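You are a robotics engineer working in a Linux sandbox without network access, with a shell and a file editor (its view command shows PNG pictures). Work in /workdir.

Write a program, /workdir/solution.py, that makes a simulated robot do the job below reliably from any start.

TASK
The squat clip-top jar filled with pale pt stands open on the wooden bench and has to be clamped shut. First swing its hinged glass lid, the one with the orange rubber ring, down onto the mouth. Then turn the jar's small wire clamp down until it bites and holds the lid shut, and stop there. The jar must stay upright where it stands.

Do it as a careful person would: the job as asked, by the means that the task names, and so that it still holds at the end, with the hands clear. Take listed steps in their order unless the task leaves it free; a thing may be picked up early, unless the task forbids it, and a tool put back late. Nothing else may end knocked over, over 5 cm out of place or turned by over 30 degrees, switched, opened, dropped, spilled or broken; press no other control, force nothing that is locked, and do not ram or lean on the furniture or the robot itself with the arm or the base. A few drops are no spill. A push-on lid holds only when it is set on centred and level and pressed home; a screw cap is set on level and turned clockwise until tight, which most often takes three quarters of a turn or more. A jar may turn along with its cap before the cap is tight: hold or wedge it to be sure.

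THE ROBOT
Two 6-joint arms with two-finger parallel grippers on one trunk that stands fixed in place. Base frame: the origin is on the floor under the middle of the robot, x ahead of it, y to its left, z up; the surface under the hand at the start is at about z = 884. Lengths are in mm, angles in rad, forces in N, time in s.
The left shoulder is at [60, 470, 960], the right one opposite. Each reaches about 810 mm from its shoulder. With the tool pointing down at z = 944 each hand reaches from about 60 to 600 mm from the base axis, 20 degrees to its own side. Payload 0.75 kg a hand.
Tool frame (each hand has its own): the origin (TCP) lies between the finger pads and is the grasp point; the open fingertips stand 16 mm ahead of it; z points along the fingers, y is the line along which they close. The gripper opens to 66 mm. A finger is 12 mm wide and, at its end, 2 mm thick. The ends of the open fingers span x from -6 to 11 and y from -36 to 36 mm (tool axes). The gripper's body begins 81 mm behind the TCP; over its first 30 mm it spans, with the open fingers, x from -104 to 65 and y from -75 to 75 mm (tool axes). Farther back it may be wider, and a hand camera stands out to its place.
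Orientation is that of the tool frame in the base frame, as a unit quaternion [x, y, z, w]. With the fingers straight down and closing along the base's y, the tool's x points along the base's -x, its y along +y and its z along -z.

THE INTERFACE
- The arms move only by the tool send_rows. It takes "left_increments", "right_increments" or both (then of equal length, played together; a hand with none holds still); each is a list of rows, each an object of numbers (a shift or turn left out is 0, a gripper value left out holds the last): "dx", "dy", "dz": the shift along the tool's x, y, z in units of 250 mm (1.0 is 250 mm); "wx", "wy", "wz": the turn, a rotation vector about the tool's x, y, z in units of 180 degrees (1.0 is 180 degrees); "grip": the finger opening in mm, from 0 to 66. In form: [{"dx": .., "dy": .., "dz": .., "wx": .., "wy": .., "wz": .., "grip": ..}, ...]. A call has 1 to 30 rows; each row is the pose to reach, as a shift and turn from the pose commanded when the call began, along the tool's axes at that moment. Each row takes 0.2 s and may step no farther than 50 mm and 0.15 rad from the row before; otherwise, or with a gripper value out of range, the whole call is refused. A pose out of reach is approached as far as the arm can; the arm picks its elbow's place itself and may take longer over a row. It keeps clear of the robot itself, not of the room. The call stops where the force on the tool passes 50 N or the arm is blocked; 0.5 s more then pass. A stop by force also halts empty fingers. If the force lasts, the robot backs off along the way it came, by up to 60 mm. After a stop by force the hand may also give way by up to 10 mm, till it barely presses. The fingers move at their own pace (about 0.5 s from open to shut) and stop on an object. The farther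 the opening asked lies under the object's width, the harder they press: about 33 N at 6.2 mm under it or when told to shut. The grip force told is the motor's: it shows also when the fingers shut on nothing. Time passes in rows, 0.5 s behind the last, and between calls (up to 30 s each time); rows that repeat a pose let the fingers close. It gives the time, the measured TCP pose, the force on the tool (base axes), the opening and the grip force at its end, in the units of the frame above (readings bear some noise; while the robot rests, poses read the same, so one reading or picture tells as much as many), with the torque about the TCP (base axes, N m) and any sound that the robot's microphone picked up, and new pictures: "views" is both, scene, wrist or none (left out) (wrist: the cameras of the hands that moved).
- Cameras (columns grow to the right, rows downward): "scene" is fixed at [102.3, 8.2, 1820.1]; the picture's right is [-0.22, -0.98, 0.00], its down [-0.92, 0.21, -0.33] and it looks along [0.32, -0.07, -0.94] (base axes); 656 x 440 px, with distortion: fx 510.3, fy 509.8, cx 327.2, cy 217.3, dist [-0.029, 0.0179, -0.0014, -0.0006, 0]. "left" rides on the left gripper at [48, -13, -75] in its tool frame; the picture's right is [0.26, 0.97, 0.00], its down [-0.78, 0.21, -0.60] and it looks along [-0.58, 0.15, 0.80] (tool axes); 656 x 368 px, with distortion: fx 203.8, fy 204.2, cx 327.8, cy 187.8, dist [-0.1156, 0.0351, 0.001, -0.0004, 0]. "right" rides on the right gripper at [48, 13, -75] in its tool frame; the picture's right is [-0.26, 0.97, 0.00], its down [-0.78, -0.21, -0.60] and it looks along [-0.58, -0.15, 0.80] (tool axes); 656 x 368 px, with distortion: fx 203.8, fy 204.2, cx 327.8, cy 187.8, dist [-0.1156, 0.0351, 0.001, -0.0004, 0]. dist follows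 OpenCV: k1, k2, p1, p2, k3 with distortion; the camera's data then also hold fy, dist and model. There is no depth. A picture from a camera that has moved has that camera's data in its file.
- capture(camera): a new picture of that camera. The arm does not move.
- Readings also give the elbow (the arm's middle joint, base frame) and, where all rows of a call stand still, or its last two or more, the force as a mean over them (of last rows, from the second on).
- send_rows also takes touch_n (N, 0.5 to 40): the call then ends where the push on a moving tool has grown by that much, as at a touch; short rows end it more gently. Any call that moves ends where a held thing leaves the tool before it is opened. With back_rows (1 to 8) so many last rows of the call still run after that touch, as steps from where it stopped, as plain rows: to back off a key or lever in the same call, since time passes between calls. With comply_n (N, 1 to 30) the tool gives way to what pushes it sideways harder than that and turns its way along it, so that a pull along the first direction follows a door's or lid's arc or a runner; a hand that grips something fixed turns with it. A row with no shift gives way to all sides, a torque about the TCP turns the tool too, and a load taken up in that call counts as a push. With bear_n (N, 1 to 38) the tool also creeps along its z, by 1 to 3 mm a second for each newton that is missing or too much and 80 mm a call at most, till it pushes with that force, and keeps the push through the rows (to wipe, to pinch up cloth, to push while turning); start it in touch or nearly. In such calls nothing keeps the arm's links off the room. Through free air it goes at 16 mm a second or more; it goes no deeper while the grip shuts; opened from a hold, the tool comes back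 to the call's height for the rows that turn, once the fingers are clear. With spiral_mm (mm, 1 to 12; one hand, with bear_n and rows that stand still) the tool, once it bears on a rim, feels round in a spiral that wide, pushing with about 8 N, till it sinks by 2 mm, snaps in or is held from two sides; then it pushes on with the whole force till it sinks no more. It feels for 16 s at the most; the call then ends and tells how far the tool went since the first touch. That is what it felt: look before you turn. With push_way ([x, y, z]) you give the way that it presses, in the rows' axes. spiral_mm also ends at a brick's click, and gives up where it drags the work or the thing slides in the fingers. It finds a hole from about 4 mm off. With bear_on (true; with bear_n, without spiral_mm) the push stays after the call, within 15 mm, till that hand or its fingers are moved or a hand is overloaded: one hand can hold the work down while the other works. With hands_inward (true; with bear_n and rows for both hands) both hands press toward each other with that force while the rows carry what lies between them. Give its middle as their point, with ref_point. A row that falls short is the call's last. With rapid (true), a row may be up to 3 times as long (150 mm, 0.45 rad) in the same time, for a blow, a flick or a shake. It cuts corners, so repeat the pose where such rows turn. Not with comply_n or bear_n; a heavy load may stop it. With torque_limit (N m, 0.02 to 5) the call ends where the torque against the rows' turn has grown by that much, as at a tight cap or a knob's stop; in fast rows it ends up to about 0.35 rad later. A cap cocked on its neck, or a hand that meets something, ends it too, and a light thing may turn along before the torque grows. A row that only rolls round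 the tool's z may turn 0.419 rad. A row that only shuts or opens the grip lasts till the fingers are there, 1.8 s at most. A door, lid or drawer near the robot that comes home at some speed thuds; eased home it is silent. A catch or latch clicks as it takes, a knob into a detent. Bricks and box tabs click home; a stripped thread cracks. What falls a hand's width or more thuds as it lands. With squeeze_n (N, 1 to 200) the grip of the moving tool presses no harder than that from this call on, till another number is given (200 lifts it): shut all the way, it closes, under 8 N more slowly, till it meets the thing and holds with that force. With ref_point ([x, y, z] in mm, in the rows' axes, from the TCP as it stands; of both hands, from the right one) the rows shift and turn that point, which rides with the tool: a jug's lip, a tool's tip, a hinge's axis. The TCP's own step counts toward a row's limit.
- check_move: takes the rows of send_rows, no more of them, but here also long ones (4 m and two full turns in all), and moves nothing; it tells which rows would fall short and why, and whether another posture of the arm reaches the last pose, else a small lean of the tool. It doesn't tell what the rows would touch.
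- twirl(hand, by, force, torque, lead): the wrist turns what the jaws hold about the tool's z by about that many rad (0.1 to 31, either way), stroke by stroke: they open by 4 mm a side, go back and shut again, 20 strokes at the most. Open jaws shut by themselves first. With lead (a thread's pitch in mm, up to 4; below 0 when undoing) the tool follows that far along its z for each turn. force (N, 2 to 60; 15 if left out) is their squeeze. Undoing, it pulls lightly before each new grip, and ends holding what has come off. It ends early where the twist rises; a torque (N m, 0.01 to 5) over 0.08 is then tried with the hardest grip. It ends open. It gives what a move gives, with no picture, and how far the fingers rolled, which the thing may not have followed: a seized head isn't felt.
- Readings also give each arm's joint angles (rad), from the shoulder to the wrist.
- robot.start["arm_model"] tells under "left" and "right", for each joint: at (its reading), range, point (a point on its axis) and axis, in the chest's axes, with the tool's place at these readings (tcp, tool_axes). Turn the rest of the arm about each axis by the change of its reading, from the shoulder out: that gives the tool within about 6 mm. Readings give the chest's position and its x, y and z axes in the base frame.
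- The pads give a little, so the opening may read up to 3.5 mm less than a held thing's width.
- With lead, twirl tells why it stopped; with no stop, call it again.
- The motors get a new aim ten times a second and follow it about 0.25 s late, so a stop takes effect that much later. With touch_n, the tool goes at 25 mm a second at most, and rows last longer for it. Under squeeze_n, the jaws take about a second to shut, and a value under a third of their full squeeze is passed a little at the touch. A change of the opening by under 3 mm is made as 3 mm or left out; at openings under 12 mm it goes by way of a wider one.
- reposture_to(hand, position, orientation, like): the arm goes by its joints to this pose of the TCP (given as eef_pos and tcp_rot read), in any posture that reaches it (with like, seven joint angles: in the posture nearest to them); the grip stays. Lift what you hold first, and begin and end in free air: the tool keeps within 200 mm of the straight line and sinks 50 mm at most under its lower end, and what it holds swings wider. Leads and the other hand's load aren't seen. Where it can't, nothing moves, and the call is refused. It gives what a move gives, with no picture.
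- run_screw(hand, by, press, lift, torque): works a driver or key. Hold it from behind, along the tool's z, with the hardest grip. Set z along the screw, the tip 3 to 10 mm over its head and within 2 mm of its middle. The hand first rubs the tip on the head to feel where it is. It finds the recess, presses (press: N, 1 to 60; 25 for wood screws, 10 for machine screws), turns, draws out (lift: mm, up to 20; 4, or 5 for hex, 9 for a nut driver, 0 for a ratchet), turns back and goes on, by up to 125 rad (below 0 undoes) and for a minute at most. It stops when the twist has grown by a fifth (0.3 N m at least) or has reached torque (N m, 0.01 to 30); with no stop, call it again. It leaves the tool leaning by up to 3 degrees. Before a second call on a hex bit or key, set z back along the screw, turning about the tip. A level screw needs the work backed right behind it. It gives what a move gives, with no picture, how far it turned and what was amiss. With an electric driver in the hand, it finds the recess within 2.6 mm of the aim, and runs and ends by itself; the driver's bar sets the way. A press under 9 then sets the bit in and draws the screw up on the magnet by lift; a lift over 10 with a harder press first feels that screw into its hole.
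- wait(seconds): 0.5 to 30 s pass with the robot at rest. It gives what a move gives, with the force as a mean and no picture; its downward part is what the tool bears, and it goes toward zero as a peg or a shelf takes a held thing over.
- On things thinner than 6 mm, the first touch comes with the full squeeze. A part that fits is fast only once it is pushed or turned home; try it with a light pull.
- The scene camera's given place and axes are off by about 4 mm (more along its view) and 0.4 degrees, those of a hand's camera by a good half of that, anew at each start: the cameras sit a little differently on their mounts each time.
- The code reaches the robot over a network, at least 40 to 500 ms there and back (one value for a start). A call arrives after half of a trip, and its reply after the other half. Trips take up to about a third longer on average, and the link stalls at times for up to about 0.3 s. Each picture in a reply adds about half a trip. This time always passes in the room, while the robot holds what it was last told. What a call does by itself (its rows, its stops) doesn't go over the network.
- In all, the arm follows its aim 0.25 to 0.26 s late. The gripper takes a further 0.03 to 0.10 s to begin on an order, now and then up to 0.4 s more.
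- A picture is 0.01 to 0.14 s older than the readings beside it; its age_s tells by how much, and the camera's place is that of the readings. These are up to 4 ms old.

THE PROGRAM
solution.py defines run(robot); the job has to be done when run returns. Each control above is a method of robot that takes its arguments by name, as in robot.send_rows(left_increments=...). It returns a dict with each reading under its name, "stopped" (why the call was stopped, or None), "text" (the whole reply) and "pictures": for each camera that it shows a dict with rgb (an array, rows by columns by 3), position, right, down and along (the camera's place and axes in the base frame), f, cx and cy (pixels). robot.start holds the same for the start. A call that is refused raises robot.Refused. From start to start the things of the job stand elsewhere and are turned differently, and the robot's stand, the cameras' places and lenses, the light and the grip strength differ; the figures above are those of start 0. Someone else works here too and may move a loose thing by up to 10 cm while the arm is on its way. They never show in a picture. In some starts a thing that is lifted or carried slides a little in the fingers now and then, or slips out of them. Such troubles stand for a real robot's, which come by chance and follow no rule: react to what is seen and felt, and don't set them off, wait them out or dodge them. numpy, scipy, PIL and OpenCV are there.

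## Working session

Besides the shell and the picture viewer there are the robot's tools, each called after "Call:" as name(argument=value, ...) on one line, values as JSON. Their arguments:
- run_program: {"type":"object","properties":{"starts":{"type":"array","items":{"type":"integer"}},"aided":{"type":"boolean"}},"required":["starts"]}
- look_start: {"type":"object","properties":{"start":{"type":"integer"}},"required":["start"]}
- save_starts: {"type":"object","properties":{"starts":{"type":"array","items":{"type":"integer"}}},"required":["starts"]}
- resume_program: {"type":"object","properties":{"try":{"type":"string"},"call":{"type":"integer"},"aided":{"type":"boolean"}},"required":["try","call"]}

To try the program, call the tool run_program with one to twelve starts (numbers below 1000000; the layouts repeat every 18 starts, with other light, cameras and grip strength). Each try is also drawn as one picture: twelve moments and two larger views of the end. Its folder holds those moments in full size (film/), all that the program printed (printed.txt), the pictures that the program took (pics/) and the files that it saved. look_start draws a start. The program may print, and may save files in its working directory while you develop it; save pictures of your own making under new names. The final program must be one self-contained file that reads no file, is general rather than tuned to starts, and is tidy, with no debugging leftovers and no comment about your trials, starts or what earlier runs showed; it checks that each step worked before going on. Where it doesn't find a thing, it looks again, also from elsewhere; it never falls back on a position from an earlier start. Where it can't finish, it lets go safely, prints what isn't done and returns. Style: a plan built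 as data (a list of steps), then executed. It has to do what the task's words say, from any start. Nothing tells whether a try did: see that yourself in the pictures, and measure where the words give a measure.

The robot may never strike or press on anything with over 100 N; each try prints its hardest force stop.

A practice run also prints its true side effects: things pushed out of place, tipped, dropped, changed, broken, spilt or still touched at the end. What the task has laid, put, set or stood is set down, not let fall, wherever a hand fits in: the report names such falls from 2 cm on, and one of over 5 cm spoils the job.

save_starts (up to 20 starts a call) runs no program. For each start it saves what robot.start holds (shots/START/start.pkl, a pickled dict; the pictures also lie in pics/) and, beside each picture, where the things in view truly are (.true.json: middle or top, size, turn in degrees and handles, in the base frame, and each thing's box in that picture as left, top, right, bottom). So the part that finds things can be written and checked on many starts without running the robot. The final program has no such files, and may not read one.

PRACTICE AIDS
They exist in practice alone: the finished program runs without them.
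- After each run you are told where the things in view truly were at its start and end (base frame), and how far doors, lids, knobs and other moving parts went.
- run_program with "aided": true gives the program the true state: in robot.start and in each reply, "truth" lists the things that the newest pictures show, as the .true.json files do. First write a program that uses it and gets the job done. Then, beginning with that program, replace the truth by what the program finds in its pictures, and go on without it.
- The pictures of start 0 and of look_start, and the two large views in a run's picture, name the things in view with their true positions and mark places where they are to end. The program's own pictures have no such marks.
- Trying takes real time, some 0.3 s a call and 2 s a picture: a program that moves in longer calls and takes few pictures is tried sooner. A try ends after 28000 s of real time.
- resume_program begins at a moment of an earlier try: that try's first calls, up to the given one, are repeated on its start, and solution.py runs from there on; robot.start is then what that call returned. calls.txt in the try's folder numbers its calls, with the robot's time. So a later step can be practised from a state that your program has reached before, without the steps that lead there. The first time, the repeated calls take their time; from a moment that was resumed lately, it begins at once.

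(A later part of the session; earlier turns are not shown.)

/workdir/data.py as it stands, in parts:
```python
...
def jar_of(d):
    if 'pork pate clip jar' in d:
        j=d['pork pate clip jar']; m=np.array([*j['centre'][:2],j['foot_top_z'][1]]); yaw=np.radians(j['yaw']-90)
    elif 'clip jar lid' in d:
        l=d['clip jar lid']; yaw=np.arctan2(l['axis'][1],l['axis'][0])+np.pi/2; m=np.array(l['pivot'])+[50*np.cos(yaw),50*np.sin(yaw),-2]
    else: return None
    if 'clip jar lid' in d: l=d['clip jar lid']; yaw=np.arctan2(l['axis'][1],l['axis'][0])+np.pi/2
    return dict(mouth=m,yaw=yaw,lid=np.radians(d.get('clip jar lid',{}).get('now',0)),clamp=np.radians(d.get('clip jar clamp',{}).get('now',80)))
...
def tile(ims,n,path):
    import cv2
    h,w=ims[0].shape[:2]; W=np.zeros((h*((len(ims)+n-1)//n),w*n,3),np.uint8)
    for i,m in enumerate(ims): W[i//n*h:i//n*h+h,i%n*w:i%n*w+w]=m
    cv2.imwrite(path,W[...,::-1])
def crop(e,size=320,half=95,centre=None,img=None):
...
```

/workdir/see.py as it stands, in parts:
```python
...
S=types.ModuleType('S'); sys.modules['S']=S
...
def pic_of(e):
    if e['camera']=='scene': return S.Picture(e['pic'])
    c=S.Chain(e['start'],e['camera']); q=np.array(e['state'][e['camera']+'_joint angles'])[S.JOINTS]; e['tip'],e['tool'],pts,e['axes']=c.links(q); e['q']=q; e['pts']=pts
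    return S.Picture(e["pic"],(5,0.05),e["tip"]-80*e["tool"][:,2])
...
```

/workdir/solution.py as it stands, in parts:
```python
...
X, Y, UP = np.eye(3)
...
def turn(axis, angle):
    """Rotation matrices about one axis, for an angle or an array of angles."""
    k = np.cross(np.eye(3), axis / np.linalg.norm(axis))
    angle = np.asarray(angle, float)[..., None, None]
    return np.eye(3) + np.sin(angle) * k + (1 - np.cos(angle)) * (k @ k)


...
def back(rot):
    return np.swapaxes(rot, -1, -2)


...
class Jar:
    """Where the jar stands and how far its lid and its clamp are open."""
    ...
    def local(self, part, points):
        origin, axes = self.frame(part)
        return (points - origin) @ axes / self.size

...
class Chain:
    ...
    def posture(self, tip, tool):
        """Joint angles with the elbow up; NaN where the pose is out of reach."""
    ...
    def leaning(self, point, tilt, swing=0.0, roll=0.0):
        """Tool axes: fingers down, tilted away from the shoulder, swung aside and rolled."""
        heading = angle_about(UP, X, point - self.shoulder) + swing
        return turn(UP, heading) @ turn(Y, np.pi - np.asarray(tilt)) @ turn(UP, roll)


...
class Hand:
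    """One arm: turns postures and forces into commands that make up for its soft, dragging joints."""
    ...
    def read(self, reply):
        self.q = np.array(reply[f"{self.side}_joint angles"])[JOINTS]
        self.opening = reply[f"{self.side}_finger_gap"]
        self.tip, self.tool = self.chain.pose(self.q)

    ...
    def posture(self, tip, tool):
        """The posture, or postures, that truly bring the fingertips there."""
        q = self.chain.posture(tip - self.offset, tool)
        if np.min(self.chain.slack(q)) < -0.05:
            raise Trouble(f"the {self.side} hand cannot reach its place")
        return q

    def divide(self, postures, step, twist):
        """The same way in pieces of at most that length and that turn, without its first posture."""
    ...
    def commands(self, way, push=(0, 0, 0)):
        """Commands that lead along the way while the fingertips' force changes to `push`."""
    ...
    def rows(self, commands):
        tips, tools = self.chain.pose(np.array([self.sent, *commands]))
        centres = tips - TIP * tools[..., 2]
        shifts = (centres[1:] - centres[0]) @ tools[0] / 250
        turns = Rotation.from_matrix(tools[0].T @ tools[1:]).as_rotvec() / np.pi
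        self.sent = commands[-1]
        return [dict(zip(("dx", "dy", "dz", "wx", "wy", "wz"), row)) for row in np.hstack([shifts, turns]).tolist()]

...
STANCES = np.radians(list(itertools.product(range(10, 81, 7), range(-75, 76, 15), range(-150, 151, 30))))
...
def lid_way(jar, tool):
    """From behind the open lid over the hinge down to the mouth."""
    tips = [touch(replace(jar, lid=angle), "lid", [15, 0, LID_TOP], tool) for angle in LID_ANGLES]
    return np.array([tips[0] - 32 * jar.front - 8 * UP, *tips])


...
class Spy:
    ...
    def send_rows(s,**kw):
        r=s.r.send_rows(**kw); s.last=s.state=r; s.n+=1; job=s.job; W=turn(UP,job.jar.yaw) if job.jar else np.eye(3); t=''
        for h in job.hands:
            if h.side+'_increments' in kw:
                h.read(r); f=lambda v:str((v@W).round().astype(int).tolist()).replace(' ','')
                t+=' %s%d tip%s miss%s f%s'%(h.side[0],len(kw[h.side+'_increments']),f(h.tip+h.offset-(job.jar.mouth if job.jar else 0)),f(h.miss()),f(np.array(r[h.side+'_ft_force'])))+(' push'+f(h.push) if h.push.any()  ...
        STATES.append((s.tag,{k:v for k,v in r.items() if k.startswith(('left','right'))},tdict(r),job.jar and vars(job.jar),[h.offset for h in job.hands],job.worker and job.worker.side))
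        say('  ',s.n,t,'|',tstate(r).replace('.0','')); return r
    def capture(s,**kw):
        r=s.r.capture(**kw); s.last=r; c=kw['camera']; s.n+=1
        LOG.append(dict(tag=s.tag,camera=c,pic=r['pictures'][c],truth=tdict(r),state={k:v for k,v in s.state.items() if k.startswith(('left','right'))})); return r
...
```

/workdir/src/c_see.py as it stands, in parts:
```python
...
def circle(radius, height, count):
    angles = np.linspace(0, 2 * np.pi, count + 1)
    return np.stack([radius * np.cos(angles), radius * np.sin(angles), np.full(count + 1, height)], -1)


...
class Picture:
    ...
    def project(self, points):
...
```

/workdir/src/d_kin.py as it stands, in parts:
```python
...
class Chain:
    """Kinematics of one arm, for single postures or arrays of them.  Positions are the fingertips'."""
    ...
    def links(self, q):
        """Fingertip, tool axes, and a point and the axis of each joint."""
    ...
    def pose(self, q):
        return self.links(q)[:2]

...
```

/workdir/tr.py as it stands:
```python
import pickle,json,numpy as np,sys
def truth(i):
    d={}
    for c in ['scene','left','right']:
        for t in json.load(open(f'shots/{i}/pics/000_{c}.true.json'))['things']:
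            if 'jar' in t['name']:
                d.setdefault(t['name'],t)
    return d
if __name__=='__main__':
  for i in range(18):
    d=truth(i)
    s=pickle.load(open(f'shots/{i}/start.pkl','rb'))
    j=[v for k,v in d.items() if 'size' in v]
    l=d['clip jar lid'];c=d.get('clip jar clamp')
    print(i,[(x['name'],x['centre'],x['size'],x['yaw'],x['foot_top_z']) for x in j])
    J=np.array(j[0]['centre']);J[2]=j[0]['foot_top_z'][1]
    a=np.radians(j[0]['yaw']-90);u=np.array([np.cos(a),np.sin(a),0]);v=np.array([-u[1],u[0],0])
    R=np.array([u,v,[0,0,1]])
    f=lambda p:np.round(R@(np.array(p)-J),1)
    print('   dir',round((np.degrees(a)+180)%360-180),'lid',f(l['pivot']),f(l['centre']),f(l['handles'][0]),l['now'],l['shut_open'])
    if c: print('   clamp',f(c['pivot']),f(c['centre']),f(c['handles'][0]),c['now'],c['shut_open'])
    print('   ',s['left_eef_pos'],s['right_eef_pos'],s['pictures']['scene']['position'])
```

View /workdir/runs/024_start19/film.png

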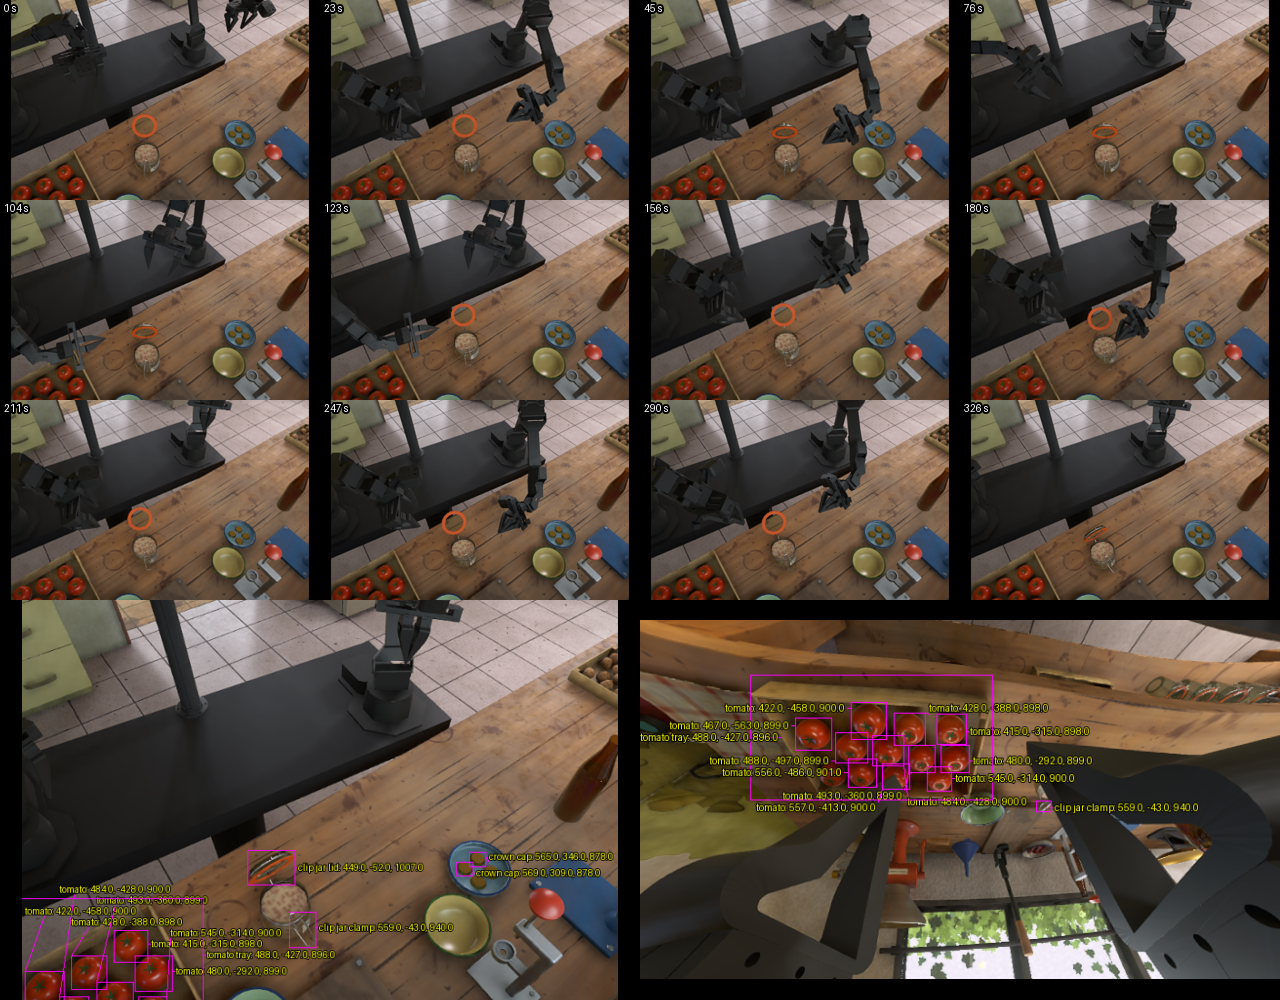

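```bash
cd /workdir && ls runs/024_start19/pics | head -30; head -30 runs/024_start19/calls.txt | cut -c1-200; cat see.py mock.py exp.py
```

```text
000_left.json
000_left.png
000_right.json
000_right.png
000_scene.json
000_scene.png
001_scene.json
001_scene.png
013_scene.json
013_scene.png
014_right.json
014_right.png
016_scene.json
016_scene.png
017_right.json
017_right.png
024_scene.json
024_scene.png
025_right.json
025_right.png
030_scene.json
030_scene.png
034_right.json
034_right.png
035_scene.json
035_scene.png
047_scene.json
047_scene.png
048_left.json
048_left.png
1 0.2 s capture
2 8.4 s send_rows
3 10.4 s send_rows
4 17.3 s send_rows
5 18.7 s send_rows
6 20.3 s send_rows
7 21.9 s send_rows
8 23.5 s send_rows
9 25.1 s send_rows
10 25.4 s capture
11 26.1 s capture
12 29.7 s send_rows
13 30.0 s capture
14 30.6 s capture
15 38.1 s send_rows
16 40.6 s send_rows
17 43.0 s send_rows
18 45.3 s send_rows
19 45.6 s capture
20 46.2 s capture
21 50.4 s send_rows
22 57.5 s send_rows
23 59.2 s send_rows
24 59.5 s capture
25 67.2 s send_rows
26 71.4 s send_rows
27 71.6 s capture
28 75.7 s capture
29 86.2 s send_rows
30 88.2 s send_rows
import types,sys
S=types.ModuleType('S'); sys.modules['S']=S
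import glob
exec(''.join(open(f).read() for f in sorted(glob.glob('src/[a-f]_*.py'))),S.__dict__)
from data import *
import cv2
def pic_of(e):
    if e['camera']=='scene': return S.Picture(e['pic'])
    c=S.Chain(e['start'],e['camera']); q=np.array(e['state'][e['camera']+'_joint angles'])[S.JOINTS]; e['tip'],e['tool'],pts,e['axes']=c.links(q); e['q']=q; e['pts']=pts
    return S.Picture(e["pic"],(5,0.05),e["tip"]-80*e["tool"][:,2])
def draw(e,s,size=300,half=100):
    im,M=crop(e,size,half); p=s.pixels().mean(0)@M[:,:2].T+M[:,2]
    for (x,y),n in zip(p,S.LINE_NAMES):
        if abs(x)+abs(y)<1e4: cv2.circle(im,(int(x*16),int(y*16)),14,dict(ring=(0,255,255),pate=(255,0,255),neck=(0,0,255),lever=(0,255,0)).get(n,(255,255,0)),-1,cv2.LINE_AA,4)
    return im
def wrap(a): return (np.degrees(a)+180)%360-180
def desc(e,s):
    j=e['jar']; return '%s %s %s d%s yaw %.0f lid %.0f cl %.0f sz %.3f sc %.2f %s'%(e['name'],e['tag'],e['camera'][0],(s.jar.mouth-j['mouth']).round().astype(int),wrap(s.jar.yaw-j['yaw']),np.degrees(s.jar.lid),np.degrees(s.jar.clamp),s.jar.size,s.score,' '.join('%.2f'%v for v in s.support().values()))
import pickle,sys,numpy as np,importlib,os,time
from scipy.spatial.transform import Rotation
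from tr import truth
import solution as S
class Mock:
    class Refused(Exception): pass
    def __init__(s,i):
        s.start=pickle.load(open(f'/workdir/shots/{i}/start.pkl','rb')); s.start['truth']=list(truth(i).values()); s.r=dict(s.start); s.c={k:S.Chain(s.start,k) for k in S.SIDES}; s.n=0;s.t=0
    def send_rows(s,**kw):
        s.r=dict(s.r); s.n+=1
        for k,rows in kw.items():
            if not k.endswith('increments'): continue
            side=k.split('_')[0]; c=s.c[side]; q=np.array(s.r[side+'_joint angles'])[S.JOINTS]; tip,T=c.pose(q); assert len(rows)<=30
            lp,lr=np.zeros(3),Rotation.identity(); s.t+=0.2*len(rows)+.7
            for r in rows:
                p=250*np.array([r['dx'],r['dy'],r['dz']]); R=Rotation.from_rotvec(np.pi*np.array([r['wx'],r['wy'],r['wz']]))
                assert np.linalg.norm(p-lp)<50 and (lr.inv()*R).magnitude()<.15; lp,lr=p,R
                if 'grip' in r: s.r[side+'_finger_gap']=r['grip']
                T2=T@R.as_matrix(); q2=c.posture(tip-16*T[:,2]+T@p+16*T2[:,2],T2)
                if not (np.all(q2>c.limits[:,0]) and np.all(q2<c.limits[:,1])): print('LIMIT',side,q2.round(2))
            s.r[side+'_joint angles']=list(np.insert(q2,2,0))
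        s.r['stopped']=None; s.r['text']='heard: click' if s.click else ''; return s.r
    def capture(s,camera): return s.r
    def wait(s,seconds): return s.r
from data import jar_of
from types import SimpleNamespace as NS
def fake(picture,guesses,doubt,tries):
    g=guesses[0]; return NS(score=.8,picture=picture,jar=S.replace(g,mouth=J['mouth'],yaw=J['yaw']),truly=lambda p:p)
S.find=fake
_cmd=S.Hand.commands
def cmd(h,way,push=(0,0,0)):
    c=_cmd(h,way,np.array(push)*1e-3)
    if np.linalg.norm(np.array(push)[:2])>24: m.click=True
    return c
S.Hand.commands=cmd; S.JOINT_LAG*=0
for i in sys.argv[1:]:
    J=jar_of(truth(int(i)))
    m=Mock(int(i)); m.click=False; os.chdir('/tmp'); t=time.time(); S.run(m); os.chdir('/workdir'); print(i,m.n,round(m.t),round(time.time()-t,1),[l.split()[1][0]+l.split()[2] for l in S.TXT if 'route' in l]); S.TXT.clear()


def run(robot):
    h=Hand(robot.start,'right'); W=turn(UP,np.radians(146))
    np.set_printoptions(precision=0,suppress=True,linewidth=200)
    q0=h.q.copy()
    def show(t,r):
        h.read(r); tip,tool,pts,ax=h.chain.links(h.q)
        tau=np.cross(ax,(tip-16*tool[:,2]-pts)/1000)@r['right_ft_force']+ax@r['right_torque']
        print(t,(h.q-q0)*1000,(h.sent-q0)*1000,tau*10,r['right_ft_force']@W)
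    for i in range(4): show('w',robot.wait(seconds=.5))
    for i in range(3): show('0',robot.send_rows(right_increments=[{}]*2))
    for z in (2,4,6,8,10,12,12,12):
        show(z,robot.send_rows(right_increments=h.rows(h.commands([h.aim]*3,-z*UP))))
```

```bash
cd /workdir && cat > exp.py <<'EOF'


def run(robot):
    import pickle
    h=Hand(robot.start,'left')
    jar=Jar(np.array([515.,-43,963]),np.radians(-24),size=.991)
    tools=h.chain.leaning(jar.mouth,*STANCES.T)
    i=np.argmin(Rotation.from_matrix(back(tools)@h.tool).magnitude()); st=tools[i]
    print(np.degrees(STANCES[i]), (turn(UP,jar.yaw).T@st).round(2))
    way=h.posture(lid_way(jar,st),st)
    for k,q in enumerate(way):
        r=robot.send_rows(left_increments=h.rows(h.commands(h.divide([h.aim,q],6,.11))))
        h.read(r); r=robot.capture(camera='right')
        d={t['name']:t for t in r.get('truth',[])}
        print(k,jar.local('body',h.tip).round(),d.get('clip jar lid',{}).get('now'),d.get('pork pate clip jar',{}).get('centre'))
EOF
cat src/[a-f]_*.py exp.py > solution.py
```

```text
(no output)
```

Call:
resume_program(try="024_start19", call=12, aided=true)

```text
start 19: the program ran to its end; ended at 56 s after 26 calls; force stops 0; side effects: none; picture: runs/025_start19/film.png
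truly, at the start (base frame, mm): clip jar lid middle [429.0, -6.0, 995.0], turned to 125.0 degrees (shut 0.0, open 125.0); clip jar clamp middle [569.0, -69.0, 940.0], turned to 80.0 degrees (shut 0.0, open 80.0); tomato middle [415.0, -315.0, 898.0], turned -121.0 degrees; pork pate clip jar middle [506.0, -40.0, 913.0], turned 66.0 degrees; juice bottle middle [568.0, 600.0, 983.0], turned -157.0 degrees; tomato middle [480.0, -292.0, 899.0], turned -91.0 degrees; tomato middle [428.0, -388.0, 898.0], turned 10.0 degrees; crown cap middle [565.0, 346.0, 878.0], turned -173.0 degrees; tomato middle [493.0, -360.0, 899.0], turned 176.0 degrees; crown capper ram middle [715.0, 466.0, 1200.0], slid to -0.0 (shut 0.0, open 42.0); crown cap middle [569.0, 309.0, 878.0], turned -173.0 degrees; tomato middle [545.0, -314.0, 900.0], turned 17.0 degrees; crown cap dish middle [585.0, 330.0, 880.0], turned -173.0 degrees; crown cap middle [601.0, 350.0, 878.0], turned -173.0 degrees; crown cap middle [606.0, 313.0, 878.0], turned -173.0 degrees; tomato middle [422.0, -458.0, 900.0], turned -169.0 degrees
truly, at the end (base frame, mm): clip jar lid middle [464.0, -22.0, 1008.0], turned to 77.9 degrees (shut 0.0, open 125.0); clip jar clamp middle [569.0, -69.0, 940.0], turned to 79.9 degrees (shut 0.0, open 80.0); pork pate clip jar middle [506.0, -40.0, 913.0], turned 66.0 degrees; kernel bowl middle [645.0, -177.0, 894.0], turned -173.0 degrees; stoned cherry dish middle [660.0, 208.0, 889.0], turned -173.0 degrees; tomato middle [480.0, -292.0, 899.0], turned -91.0 degrees; tomato middle [415.0, -315.0, 898.0], turned -121.0 degrees; tomato middle [545.0, -314.0, 900.0], turned 17.0 degrees; cherry stoner plunger middle [744.0, 218.0, 1126.0], slid to -0.0 (shut 0.0,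 open 58.0); tomato middle [493.0, -360.0, 899.0], turned 176.0 degrees; walnut cracker lever middle [875.0, -9.0, 1104.0], turned to -0.0 degrees (shut 0.0, open 77.0); tomato middle [428.0, -388.0, 898.0], turned 10.0 degrees; crown cap middle [569.0, 309.0, 878.0], turned -173.0 degrees; crown cap middle [606.0, 313.0, 878.0], turned -173.0 degrees; crown cap dish middle [585.0, 330.0, 880.0], turned -173.0 degrees; tomato middle [484.0, -428.0, 900.0], turned -51.0 degrees
truly, parts that move: clip jar lid turns from 0 (shut) to 125 (open) degrees: 125 at the start, 77.9 to 125 on the way, 77.9 at the end; clip jar clamp turns from 0 (shut) to 80 (open) degrees: 80 at the start, 79.9 to 80 on the way, 79.9 at the end; crown capper ram slides from 0 (shut) to 42 (open) mm: -0 at the start, -0 to -0 on the way, -0 at the end; cherry stoner plunger slides from 0 (shut) to 58 (open) mm: -0 at the start, -0 to -0 on the way, -0 at the end; walnut cracker lever turns from 0 (shut) to 77 (open) degrees: -0 at the start, -0 to -0 on the way, -0 at the end
[ 73. -45. 120.] [[ 0.86 -0.38  0.34]
 [ 0.17 -0.41 -0.9 ]
 [ 0.48  0.83 -0.29]]
0 [-139.   -5.   26.] 124.2 [506.0, -40.0, 913.0]
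1 [-106.   -5.   33.] 96.3 [506.0, -40.0, 913.0]
2 [-94.  -5.  46.] 86.7 [506.0, -40.0, 913.0]
3 [-84.  -5.  53.] 80.2 [506.0, -40.0, 913.0]
4 [-71.  -4.  60.] 79.1 [506.0, -40.0, 913.0]
5 [-59.  -4.  63.] 77.9 [506.0, -40.0, 913.0]
6 [-47.  -4.  64.] 77.9 [506.0, -40.0, 913.0]
7 [-34.  -4.  64.] 77.9 [506.0, -40.0, 913.0]
8 [-21.  -3.  59.] 77.9 [506.0, -40.0, 913.0]
9 [-9. -4. 52.] 77.9 [506.0, -40.0, 913.0]
10 [ 2. -5. 45.] 77.9 [506.0, -40.0, 913.0]
11 [10. -4. 36.] 77.9 [506.0, -40.0, 913.0]
12 [17. -5. 26.] 77.9 [506.0, -40.0, 913.0]
```

```bash
cd /workdir && ls runs/025_start19/pics | grep png; python3 -c "
import cv2,glob,numpy as np
fs=sorted(glob.glob('runs/025_start19/pics/*right.png'))[-13:]
ims=[cv2.resize(cv2.imread(f)[20:260,170:490],None,fx=1.4,fy=1.4,interpolation=cv2.INTER_CUBIC) for f in [fs[i] for i in (0,1,2,3,5,7,9,11,12)]]
cv2.imwrite('pics/v.png',np.vstack([np.hstack(ims[i:i+3]) for i in (0,3,6)]))"
```

```text
019_right.png
021_right.png
024_right.png
026_right.png
028_right.png
031_right.png
033_right.png
035_right.png
038_right.png
040_right.png
042_right.png
045_right.png
047_right.png
```

View /workdir/pics/v.png

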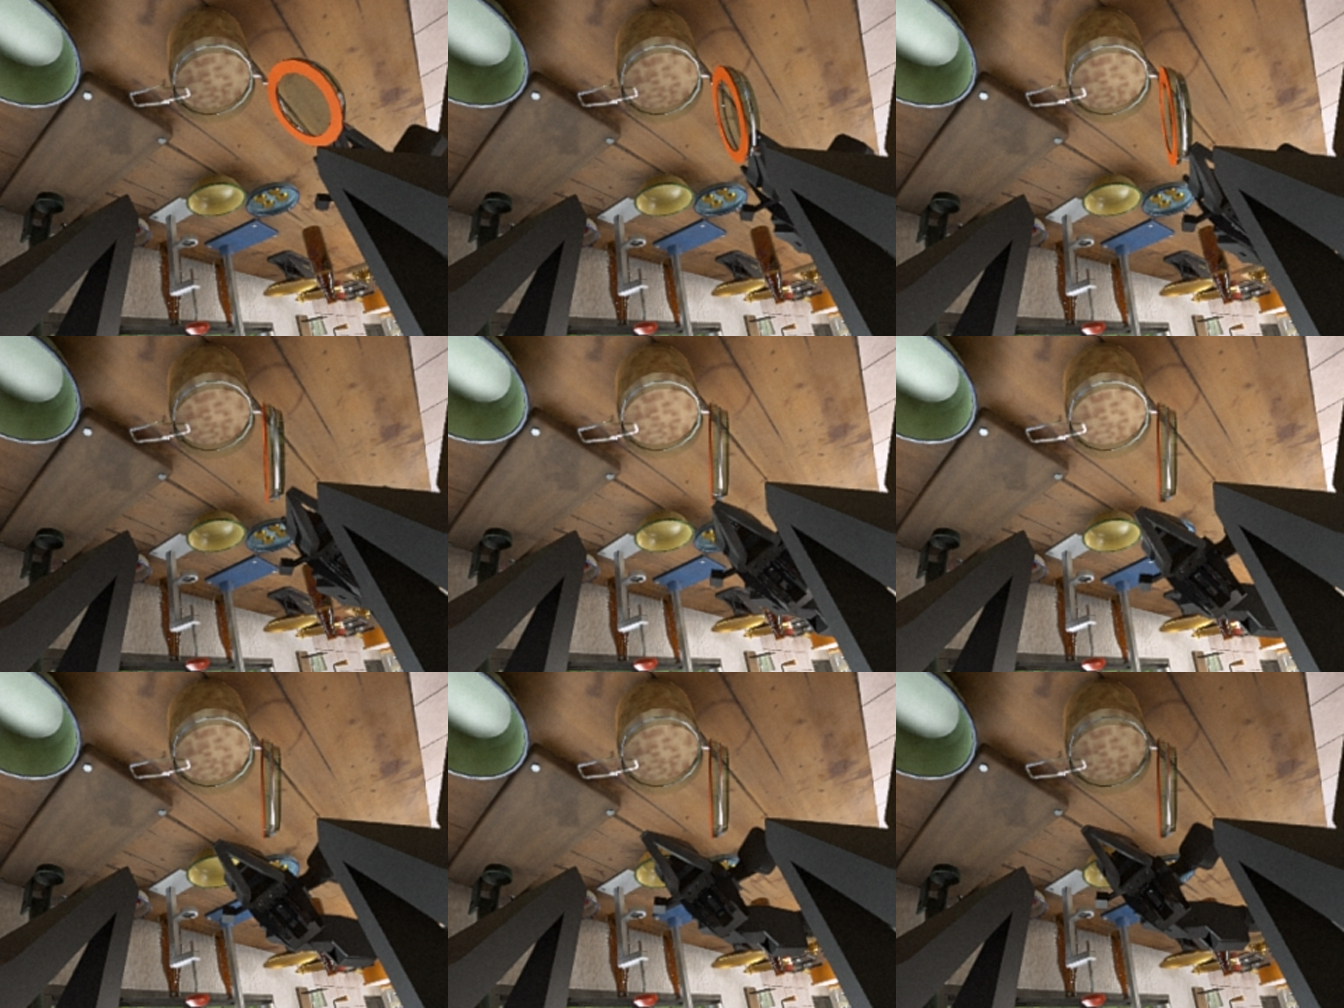

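```bash
cd /workdir && cat data.py; cat > t11.py <<'EOF'
from see import *
import pickle,glob
np.set_printoptions(precision=0,suppress=True,linewidth=200)
for f in sorted(glob.glob('runs/0[12]*/log.pkl')):
    try: d=pickle.load(open(f,'rb'))
    except Exception as e: continue
    if not isinstance(d,dict) or 'states' not in d or not d['states']: continue
    st=d['states']; 
    if len(st[0])<6: continue
    ch={k:S.Chain(d['start'],k) for k in S.SIDES}
    worst=0
    for s in st:
        for k in S.SIDES:
            tip,tool=ch[k].pose(np.array(s[1][k+'_joint angles'])[S.JOINTS]); worst=max(worst,np.linalg.norm(tip-16*tool[:,2]-s[1][k+'_eef_pos']))
    p=[s for s in st if s[0]=='press_clamp']
    print(f[5:-8],'model err %.1f'%worst,*(p[0][4] if p else []))
EOF
OMP_NUM_THREADS=1 python3 t11.py
```

```text
import pickle,glob,numpy as np
from tr import truth
def jar_of(d):
    if 'pork pate clip jar' in d:
        j=d['pork pate clip jar']; m=np.array([*j['centre'][:2],j['foot_top_z'][1]]); yaw=np.radians(j['yaw']-90)
    elif 'clip jar lid' in d:
        l=d['clip jar lid']; yaw=np.arctan2(l['axis'][1],l['axis'][0])+np.pi/2; m=np.array(l['pivot'])+[50*np.cos(yaw),50*np.sin(yaw),-2]
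    else: return None
    if 'clip jar lid' in d: l=d['clip jar lid']; yaw=np.arctan2(l['axis'][1],l['axis'][0])+np.pi/2
    return dict(mouth=m,yaw=yaw,lid=np.radians(d.get('clip jar lid',{}).get('now',0)),clamp=np.radians(d.get('clip jar clamp',{}).get('now',80)))
def runs(pat='01[04]_*'):
    out=[]
    for f in sorted(glob.glob(f'runs/{pat}/log.pkl')):
        d=pickle.load(open(f,'rb')); j=None
        for e in d['log']:
            j=jar_of(e['truth']) or j
            out.append(dict(e,name=f.split('/')[1].replace('start',''),jar=j,start=d['start']))
    return out
def shots(cams=('scene',)):
    out=[]
    for i in sorted(int(f.split('/')[1]) for f in glob.glob('shots/*/start.pkl')):
        s=pickle.load(open(f'shots/{i}/start.pkl','rb'))
        for c in cams: out.append(dict(name=str(i),tag='start',camera=c,pic=s['pictures'][c],state=s,start=s,jar=jar_of(truth(i))))
    return out
def tile(ims,n,path):
    import cv2
    h,w=ims[0].shape[:2]; W=np.zeros((h*((len(ims)+n-1)//n),w*n,3),np.uint8)
    for i,m in enumerate(ims): W[i//n*h:i//n*h+h,i%n*w:i%n*w+w]=m
    cv2.imwrite(path,W[...,::-1])
def crop(e,size=320,half=95,centre=None,img=None):
    import cv2
    from cam import proj
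    j=e['jar'];u=np.array([np.cos(j['yaw']),np.sin(j['yaw']),0]); c=j['mouth']+(-20*u if j['lid']>1 else 15*u-[0,0,20])
    p=proj(e['pic'],c); r=half*e['pic']['f']/np.linalg.norm(c-e['pic']['position']); k=size/2/r
    M=np.array([[k,0,size/2-k*p[0]],[0,k,size/2-k*p[1]]])
    im=cv2.warpAffine(np.ascontiguousarray(e['pic']['rgb'] if img is None else img),M,(size,size),flags=cv2.INTER_CUBIC)
    cv2.putText(im,e['name']+' '+e['tag'],(2,12),0,.45,(0,255,0)); return im,M
016_start10 model err 1.4 [ 0.  2. -3.] [-3. -0.  0.]
016_start11 model err 1.3 [-1. -0. -1.] [ 1. -2.  2.]
016_start6 model err 1.2 [-1. -3.  4.] [-1. -3. -7.]
016_start9 model err 1.0 [ 1. -5. -5.] [-1. -6. -1.]
022_start11 model err 1.2 [-3. 11.  2.] [-6. -1.  8.]
022_start13 model err 1.2 [10.  3.  9.] [ 5. -3.  4.]
022_start14 model err 1.1 [ 5.  7. -4.] [4. 9. 3.]
022_start15 model err 1.5 [4. 3. 1.] [13. -1. 19.]
024_start16 model err 1.0 [0. 5. 8.] [ 1. -3. 14.]
024_start17 model err 1.2 [ 0. -8.  4.] [ -0. -11.   1.]
024_start18 model err 1.1 [11. -0. -4.] [ 9. -2. -3.]
024_start19 model err 1.1
024_start23 model err 1.5 [-0.  3. -0.] [-3.  6. 10.]
024_start26 model err 1.6 [ 9.  9. 15.] [-7. 13. -1.]
```

```bash
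cd /workdir && grep -n "see left" runs/024_start19/log.txt | sed 's/  */ /g' | head; grep -n "^[a-z]" runs/024_start19/log.txt | tr '\n' ' '; python3 -c "
import cv2,numpy as np,pickle
from see import *
d=pickle.load(open('runs/024_start19/log.pkl','rb'))
ims=[]
for e in d['log'][1:7]:
    e=dict(e,start=d['start'],jar=jar_of(e['truth']),name='19'); p=pic_of(e)
    im,M=crop(e,440,190)
    c=S.Chain(d['start'],'left'); q=np.array(e['state']['left_joint angles'])[S.JOINTS]; tip,tool,pts,ax=c.links(q); print(q.round(2),tip.round())
    P=np.array([tip,tip-40*tool[:,2],tip-97*tool[:,2],pts[4],pts[2]])
    px=p.project(P)@M[:,:2].T+M[:,2]
    cv2.polylines(im,[px.astype(np.int32)],False,(0,255,0),1)
    for x,y in px: cv2.circle(im,(int(x),int(y)),3,(255,255,0),-1)
    ims.append(im)
tile(ims,3,'pics/v.png')
"
```

```text
56: see left 0.44 0.87 0.02 0.12 0.01 [427. -2. 959.] yaw -115 lid 91 clamp 83 size 0.988 [-2. -1. 5.] [-3.3 0.6 -0.2]
60: see left 0.46 0.87 0.02 0.18 0.03 [426. -1. 959.] yaw -115 lid 92 clamp 83 size 0.988 [-1. -1. 4.] [-3. 0.2 -0.6]
68: see left 0.13 0.08 0.64 0.22 0.05 [434. -4. 958.] yaw -115 lid -1 clamp 83 size 0.987 [-7. 1. 6.] [-0. 5.6 -3.9]
1:find_jar 3:reach_behind_lid 20:swing_lid 33:find_jar 44:reach_behind_lid 61:swing_lid 73:find_jar 76:reach_behind_lid 94:swing_lid 107:find_jar 110:reach_behind_lid 126:swing_lid 139:find_jar 142:reach_behind_lid 158:swing_lid [0.35 0.52 1.41 1.37 1.21 2.34] [ 500.  101. 1021.]
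[0.35 0.52 1.41 1.37 1.21 2.34] [ 500.  101. 1021.]
[0.64 0.38 1.76 1.62 0.92 2.12] [384.  12. 992.]
[0.64 0.38 1.76 1.62 0.92 2.12] [384.  12. 992.]
[0.41 0.75 1.13 1.37 1.15 2.4 ] [538.  50. 985.]
[0.41 0.75 1.13 1.37 1.15 2.4 ] [538.  50. 985.]
```

View /workdir/pics/v.png

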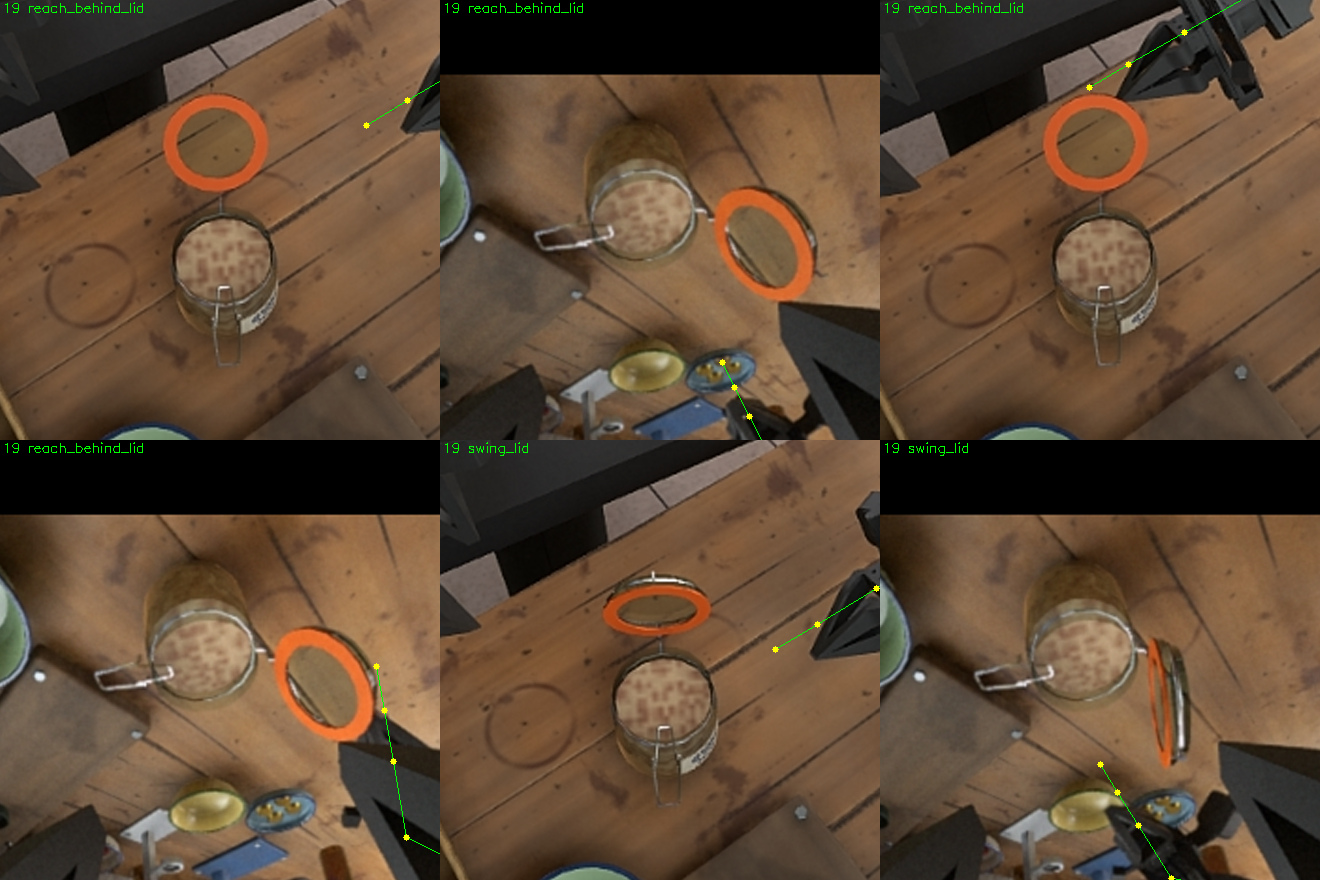

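```bash
cd /workdir && cat calib.py; python3 -c "
import pickle
d=pickle.load(open('runs/024_start19/log.pkl','rb'))
print(d['log'][2]['truth']); print(d['start']['arm_model']['left']); print(d['start']['truth'][2])"; ls runs/024_start19/pics | grep true | head -3; ls runs
```

```text
from see import *
names='ri ro rz pr pz nr nz x0 y0 x1 y1 z1 wr wz'.split()
g=np.array([33.5,44,1.5,38,-24,43,-14,0,7,3,9,-40,43,9.])
def setg(g):
    ri,ro,rz,pr,pz,nr,nz,x0,y0,x1,y1,z1,wr,wz=g
    S.LINES=[("ring","lid",S.circle(ro,rz,48)),("ring","lid",S.circle(ri,rz,36)[::-1]),("pate","body",S.circle(pr,pz,36)),("neck","body",S.circle(nr,nz,40)),
      ("lever","clamp",S.bent_wire(S.PIVOT+[[x0,-y0,0],[x1,-y1,z1],[x1,y1,z1],[x0,y0,0]],10)),("top","lid",S.circle(wr,wz,30))]
    S.LINE_NAMES=np.array([n for n,_,p in S.LINES for _ in p[1:]])
setg(g)
E=[e for e in runs() if e['camera']!='scene' and e['tag'] in('open','shut','done')]+shots()
F=[]
for e in E:
    s=S.find(pic_of(e),S.Jar(**e['jar']),np.array([10,10,6,.04,.01,.01,.001]),3)
    if s.score()>0.5:
        j=S.Jar(**e['jar']); err=s.error.copy(); err[:3]-=s.jar.mouth-j.mouth; F.append([e,S.Sighting(s.picture,j,np.zeros(6)),np.r_[np.zeros(7),err]])
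print(len(E),len(F))
D=np.array([.01,.01,.01,.001,.001,.001,.0001])
for it in range(7):
    A=np.eye(len(g))*.01;b=np.zeros(len(g));sup=[]
    for f in F:
        e,s0,ch=f; setg(g); s=s0.fitted(ch,D); f[2]=np.r_[np.zeros(7),s.error]; sup.append(list(s.support().values()))
        n,miss,cl=s.probe(1.5+2.5*s.picture.scale); m=s.pixels().mean(0)
        Jc=np.transpose([np.sum((s.changed(np.r_[np.zeros(7),d]).pixels().mean(0)-m)*n,-1)/.001 for d in .001*np.diag(s.picture.doubt)])
        Jg=[]
        for d in np.eye(len(g))*.01: setg(g+d); Jg.append(np.sum((s.pixels().mean(0)-m)*n,-1)/.01)
        Jg=np.transpose(Jg); w=cl**2/(1.0+miss**2)
        C=np.linalg.inv(Jc.T*w@Jc+np.eye(6)); B=Jg.T*w@Jc
        A+=Jg.T*w@Jg-B@C@B.T; b+=Jg.T*w@miss-B@C@(Jc.T*w@miss-s.error/s.picture.doubt)
    g=g+1.5*np.linalg.solve(A,b); print(' '.join('%s %.1f'%x for x in zip(names,g)),np.mean(sup,0).round(2))
{'clip jar lid': {'name': 'clip jar lid', 'centre': [429.0, -6.0, 995.0], 'handles': [[407.0, 4.0, 1031.0]], 'moves': 'turns', 'axis': [-0.41, -0.91, 0.0], 'pivot': [460.0, -20.0, 958.0], 'now': 125.0, 'shut_open': [0.0, 125.0]}, 'clip jar clamp': {'name': 'clip jar clamp', 'centre': [569.0, -69.0, 940.0], 'handles': [[581.0, -74.0, 938.0]], 'moves': 'turns', 'axis': [-0.41, -0.91, 0.0], 'pivot': [552.0, -61.0, 942.0], 'now': 80.0, 'shut_open': [0.0, 80.0]}, 'pork pate clip jar': {'name': 'pork pate clip jar', 'centre': [506.0, -40.0, 913.0], 'size': [90.0, 90.0, 85.0], 'yaw': 66.0, 'tilt': 0, 'foot_top_z': [871.0, 956.0]}}
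{'at': [-0.00297, -0.33737, 0.0, 1.58842, 0.00122, 1.89997, -0.00332], 'range': [[-3.05433, 3.05433], [-1.81514, 1.22173], [0.0, 0.0], [0.03491, 3.10669], [-3.05433, 3.05433], [-1.8326, 2.19911], [-3.05433, 3.05433]], 'point': [[60.0, 470.0, -48.0], [60.0, 470.0, 0.0], [60.0, 470.0, 0.0], [16.9, 469.9, 302.8], [206.8, 470.4, 365.6], [301.7, 470.7, 397.1], [300.7, 470.6, 292.3]], 'axis': [[0.0, 0.0, -1.0], [-0.0029, 1.0, 0.0], [0.0, 0.0, 0.0], [-0.0029, 1.0, 0.0], [-0.9494, -0.0028, -0.3142], [-0.0026, 1.0, -0.0011], [0.0095, 0.0011, 1.0]], 'slides': [False, False, False, False, False, False, False], 'tcp': [299.9, 470.5, 197.3], 'tool_axes': [[-1.0, -0.0001, 0.0087], [-0.0001, 1.0, -0.0011], [-0.0087, -0.0011, -1.0]]}
{'name': 'tomato', 'centre': [415.0, -315.0, 898.0], 'size': [51.0, 51.0, 44.0], 'yaw': -121.0, 'tilt': 0, 'foot_top_z': [876.0, 920.0]}
002_start0
003_start0
005_start0
006_start0
006_start8
007_start0
008_start0
009_start0
010_start1
010_start12
010_start5
010_start8
011_start5
012_start5
013_start2
013_start3
013_start4
013_start5
013_start6
013_start7
014_start2
014_start3
014_start4
014_start5
014_start6
014_start7
015_start4
016_start10
016_start11
016_start6
016_start9
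017_start11
018_start11
019_start11
020_start11
021_start11
022_start11
022_start13
022_start14
022_start15
023_start11
024_start16
024_start17
024_start18
024_start19
024_start23
024_start26
025_start19
```

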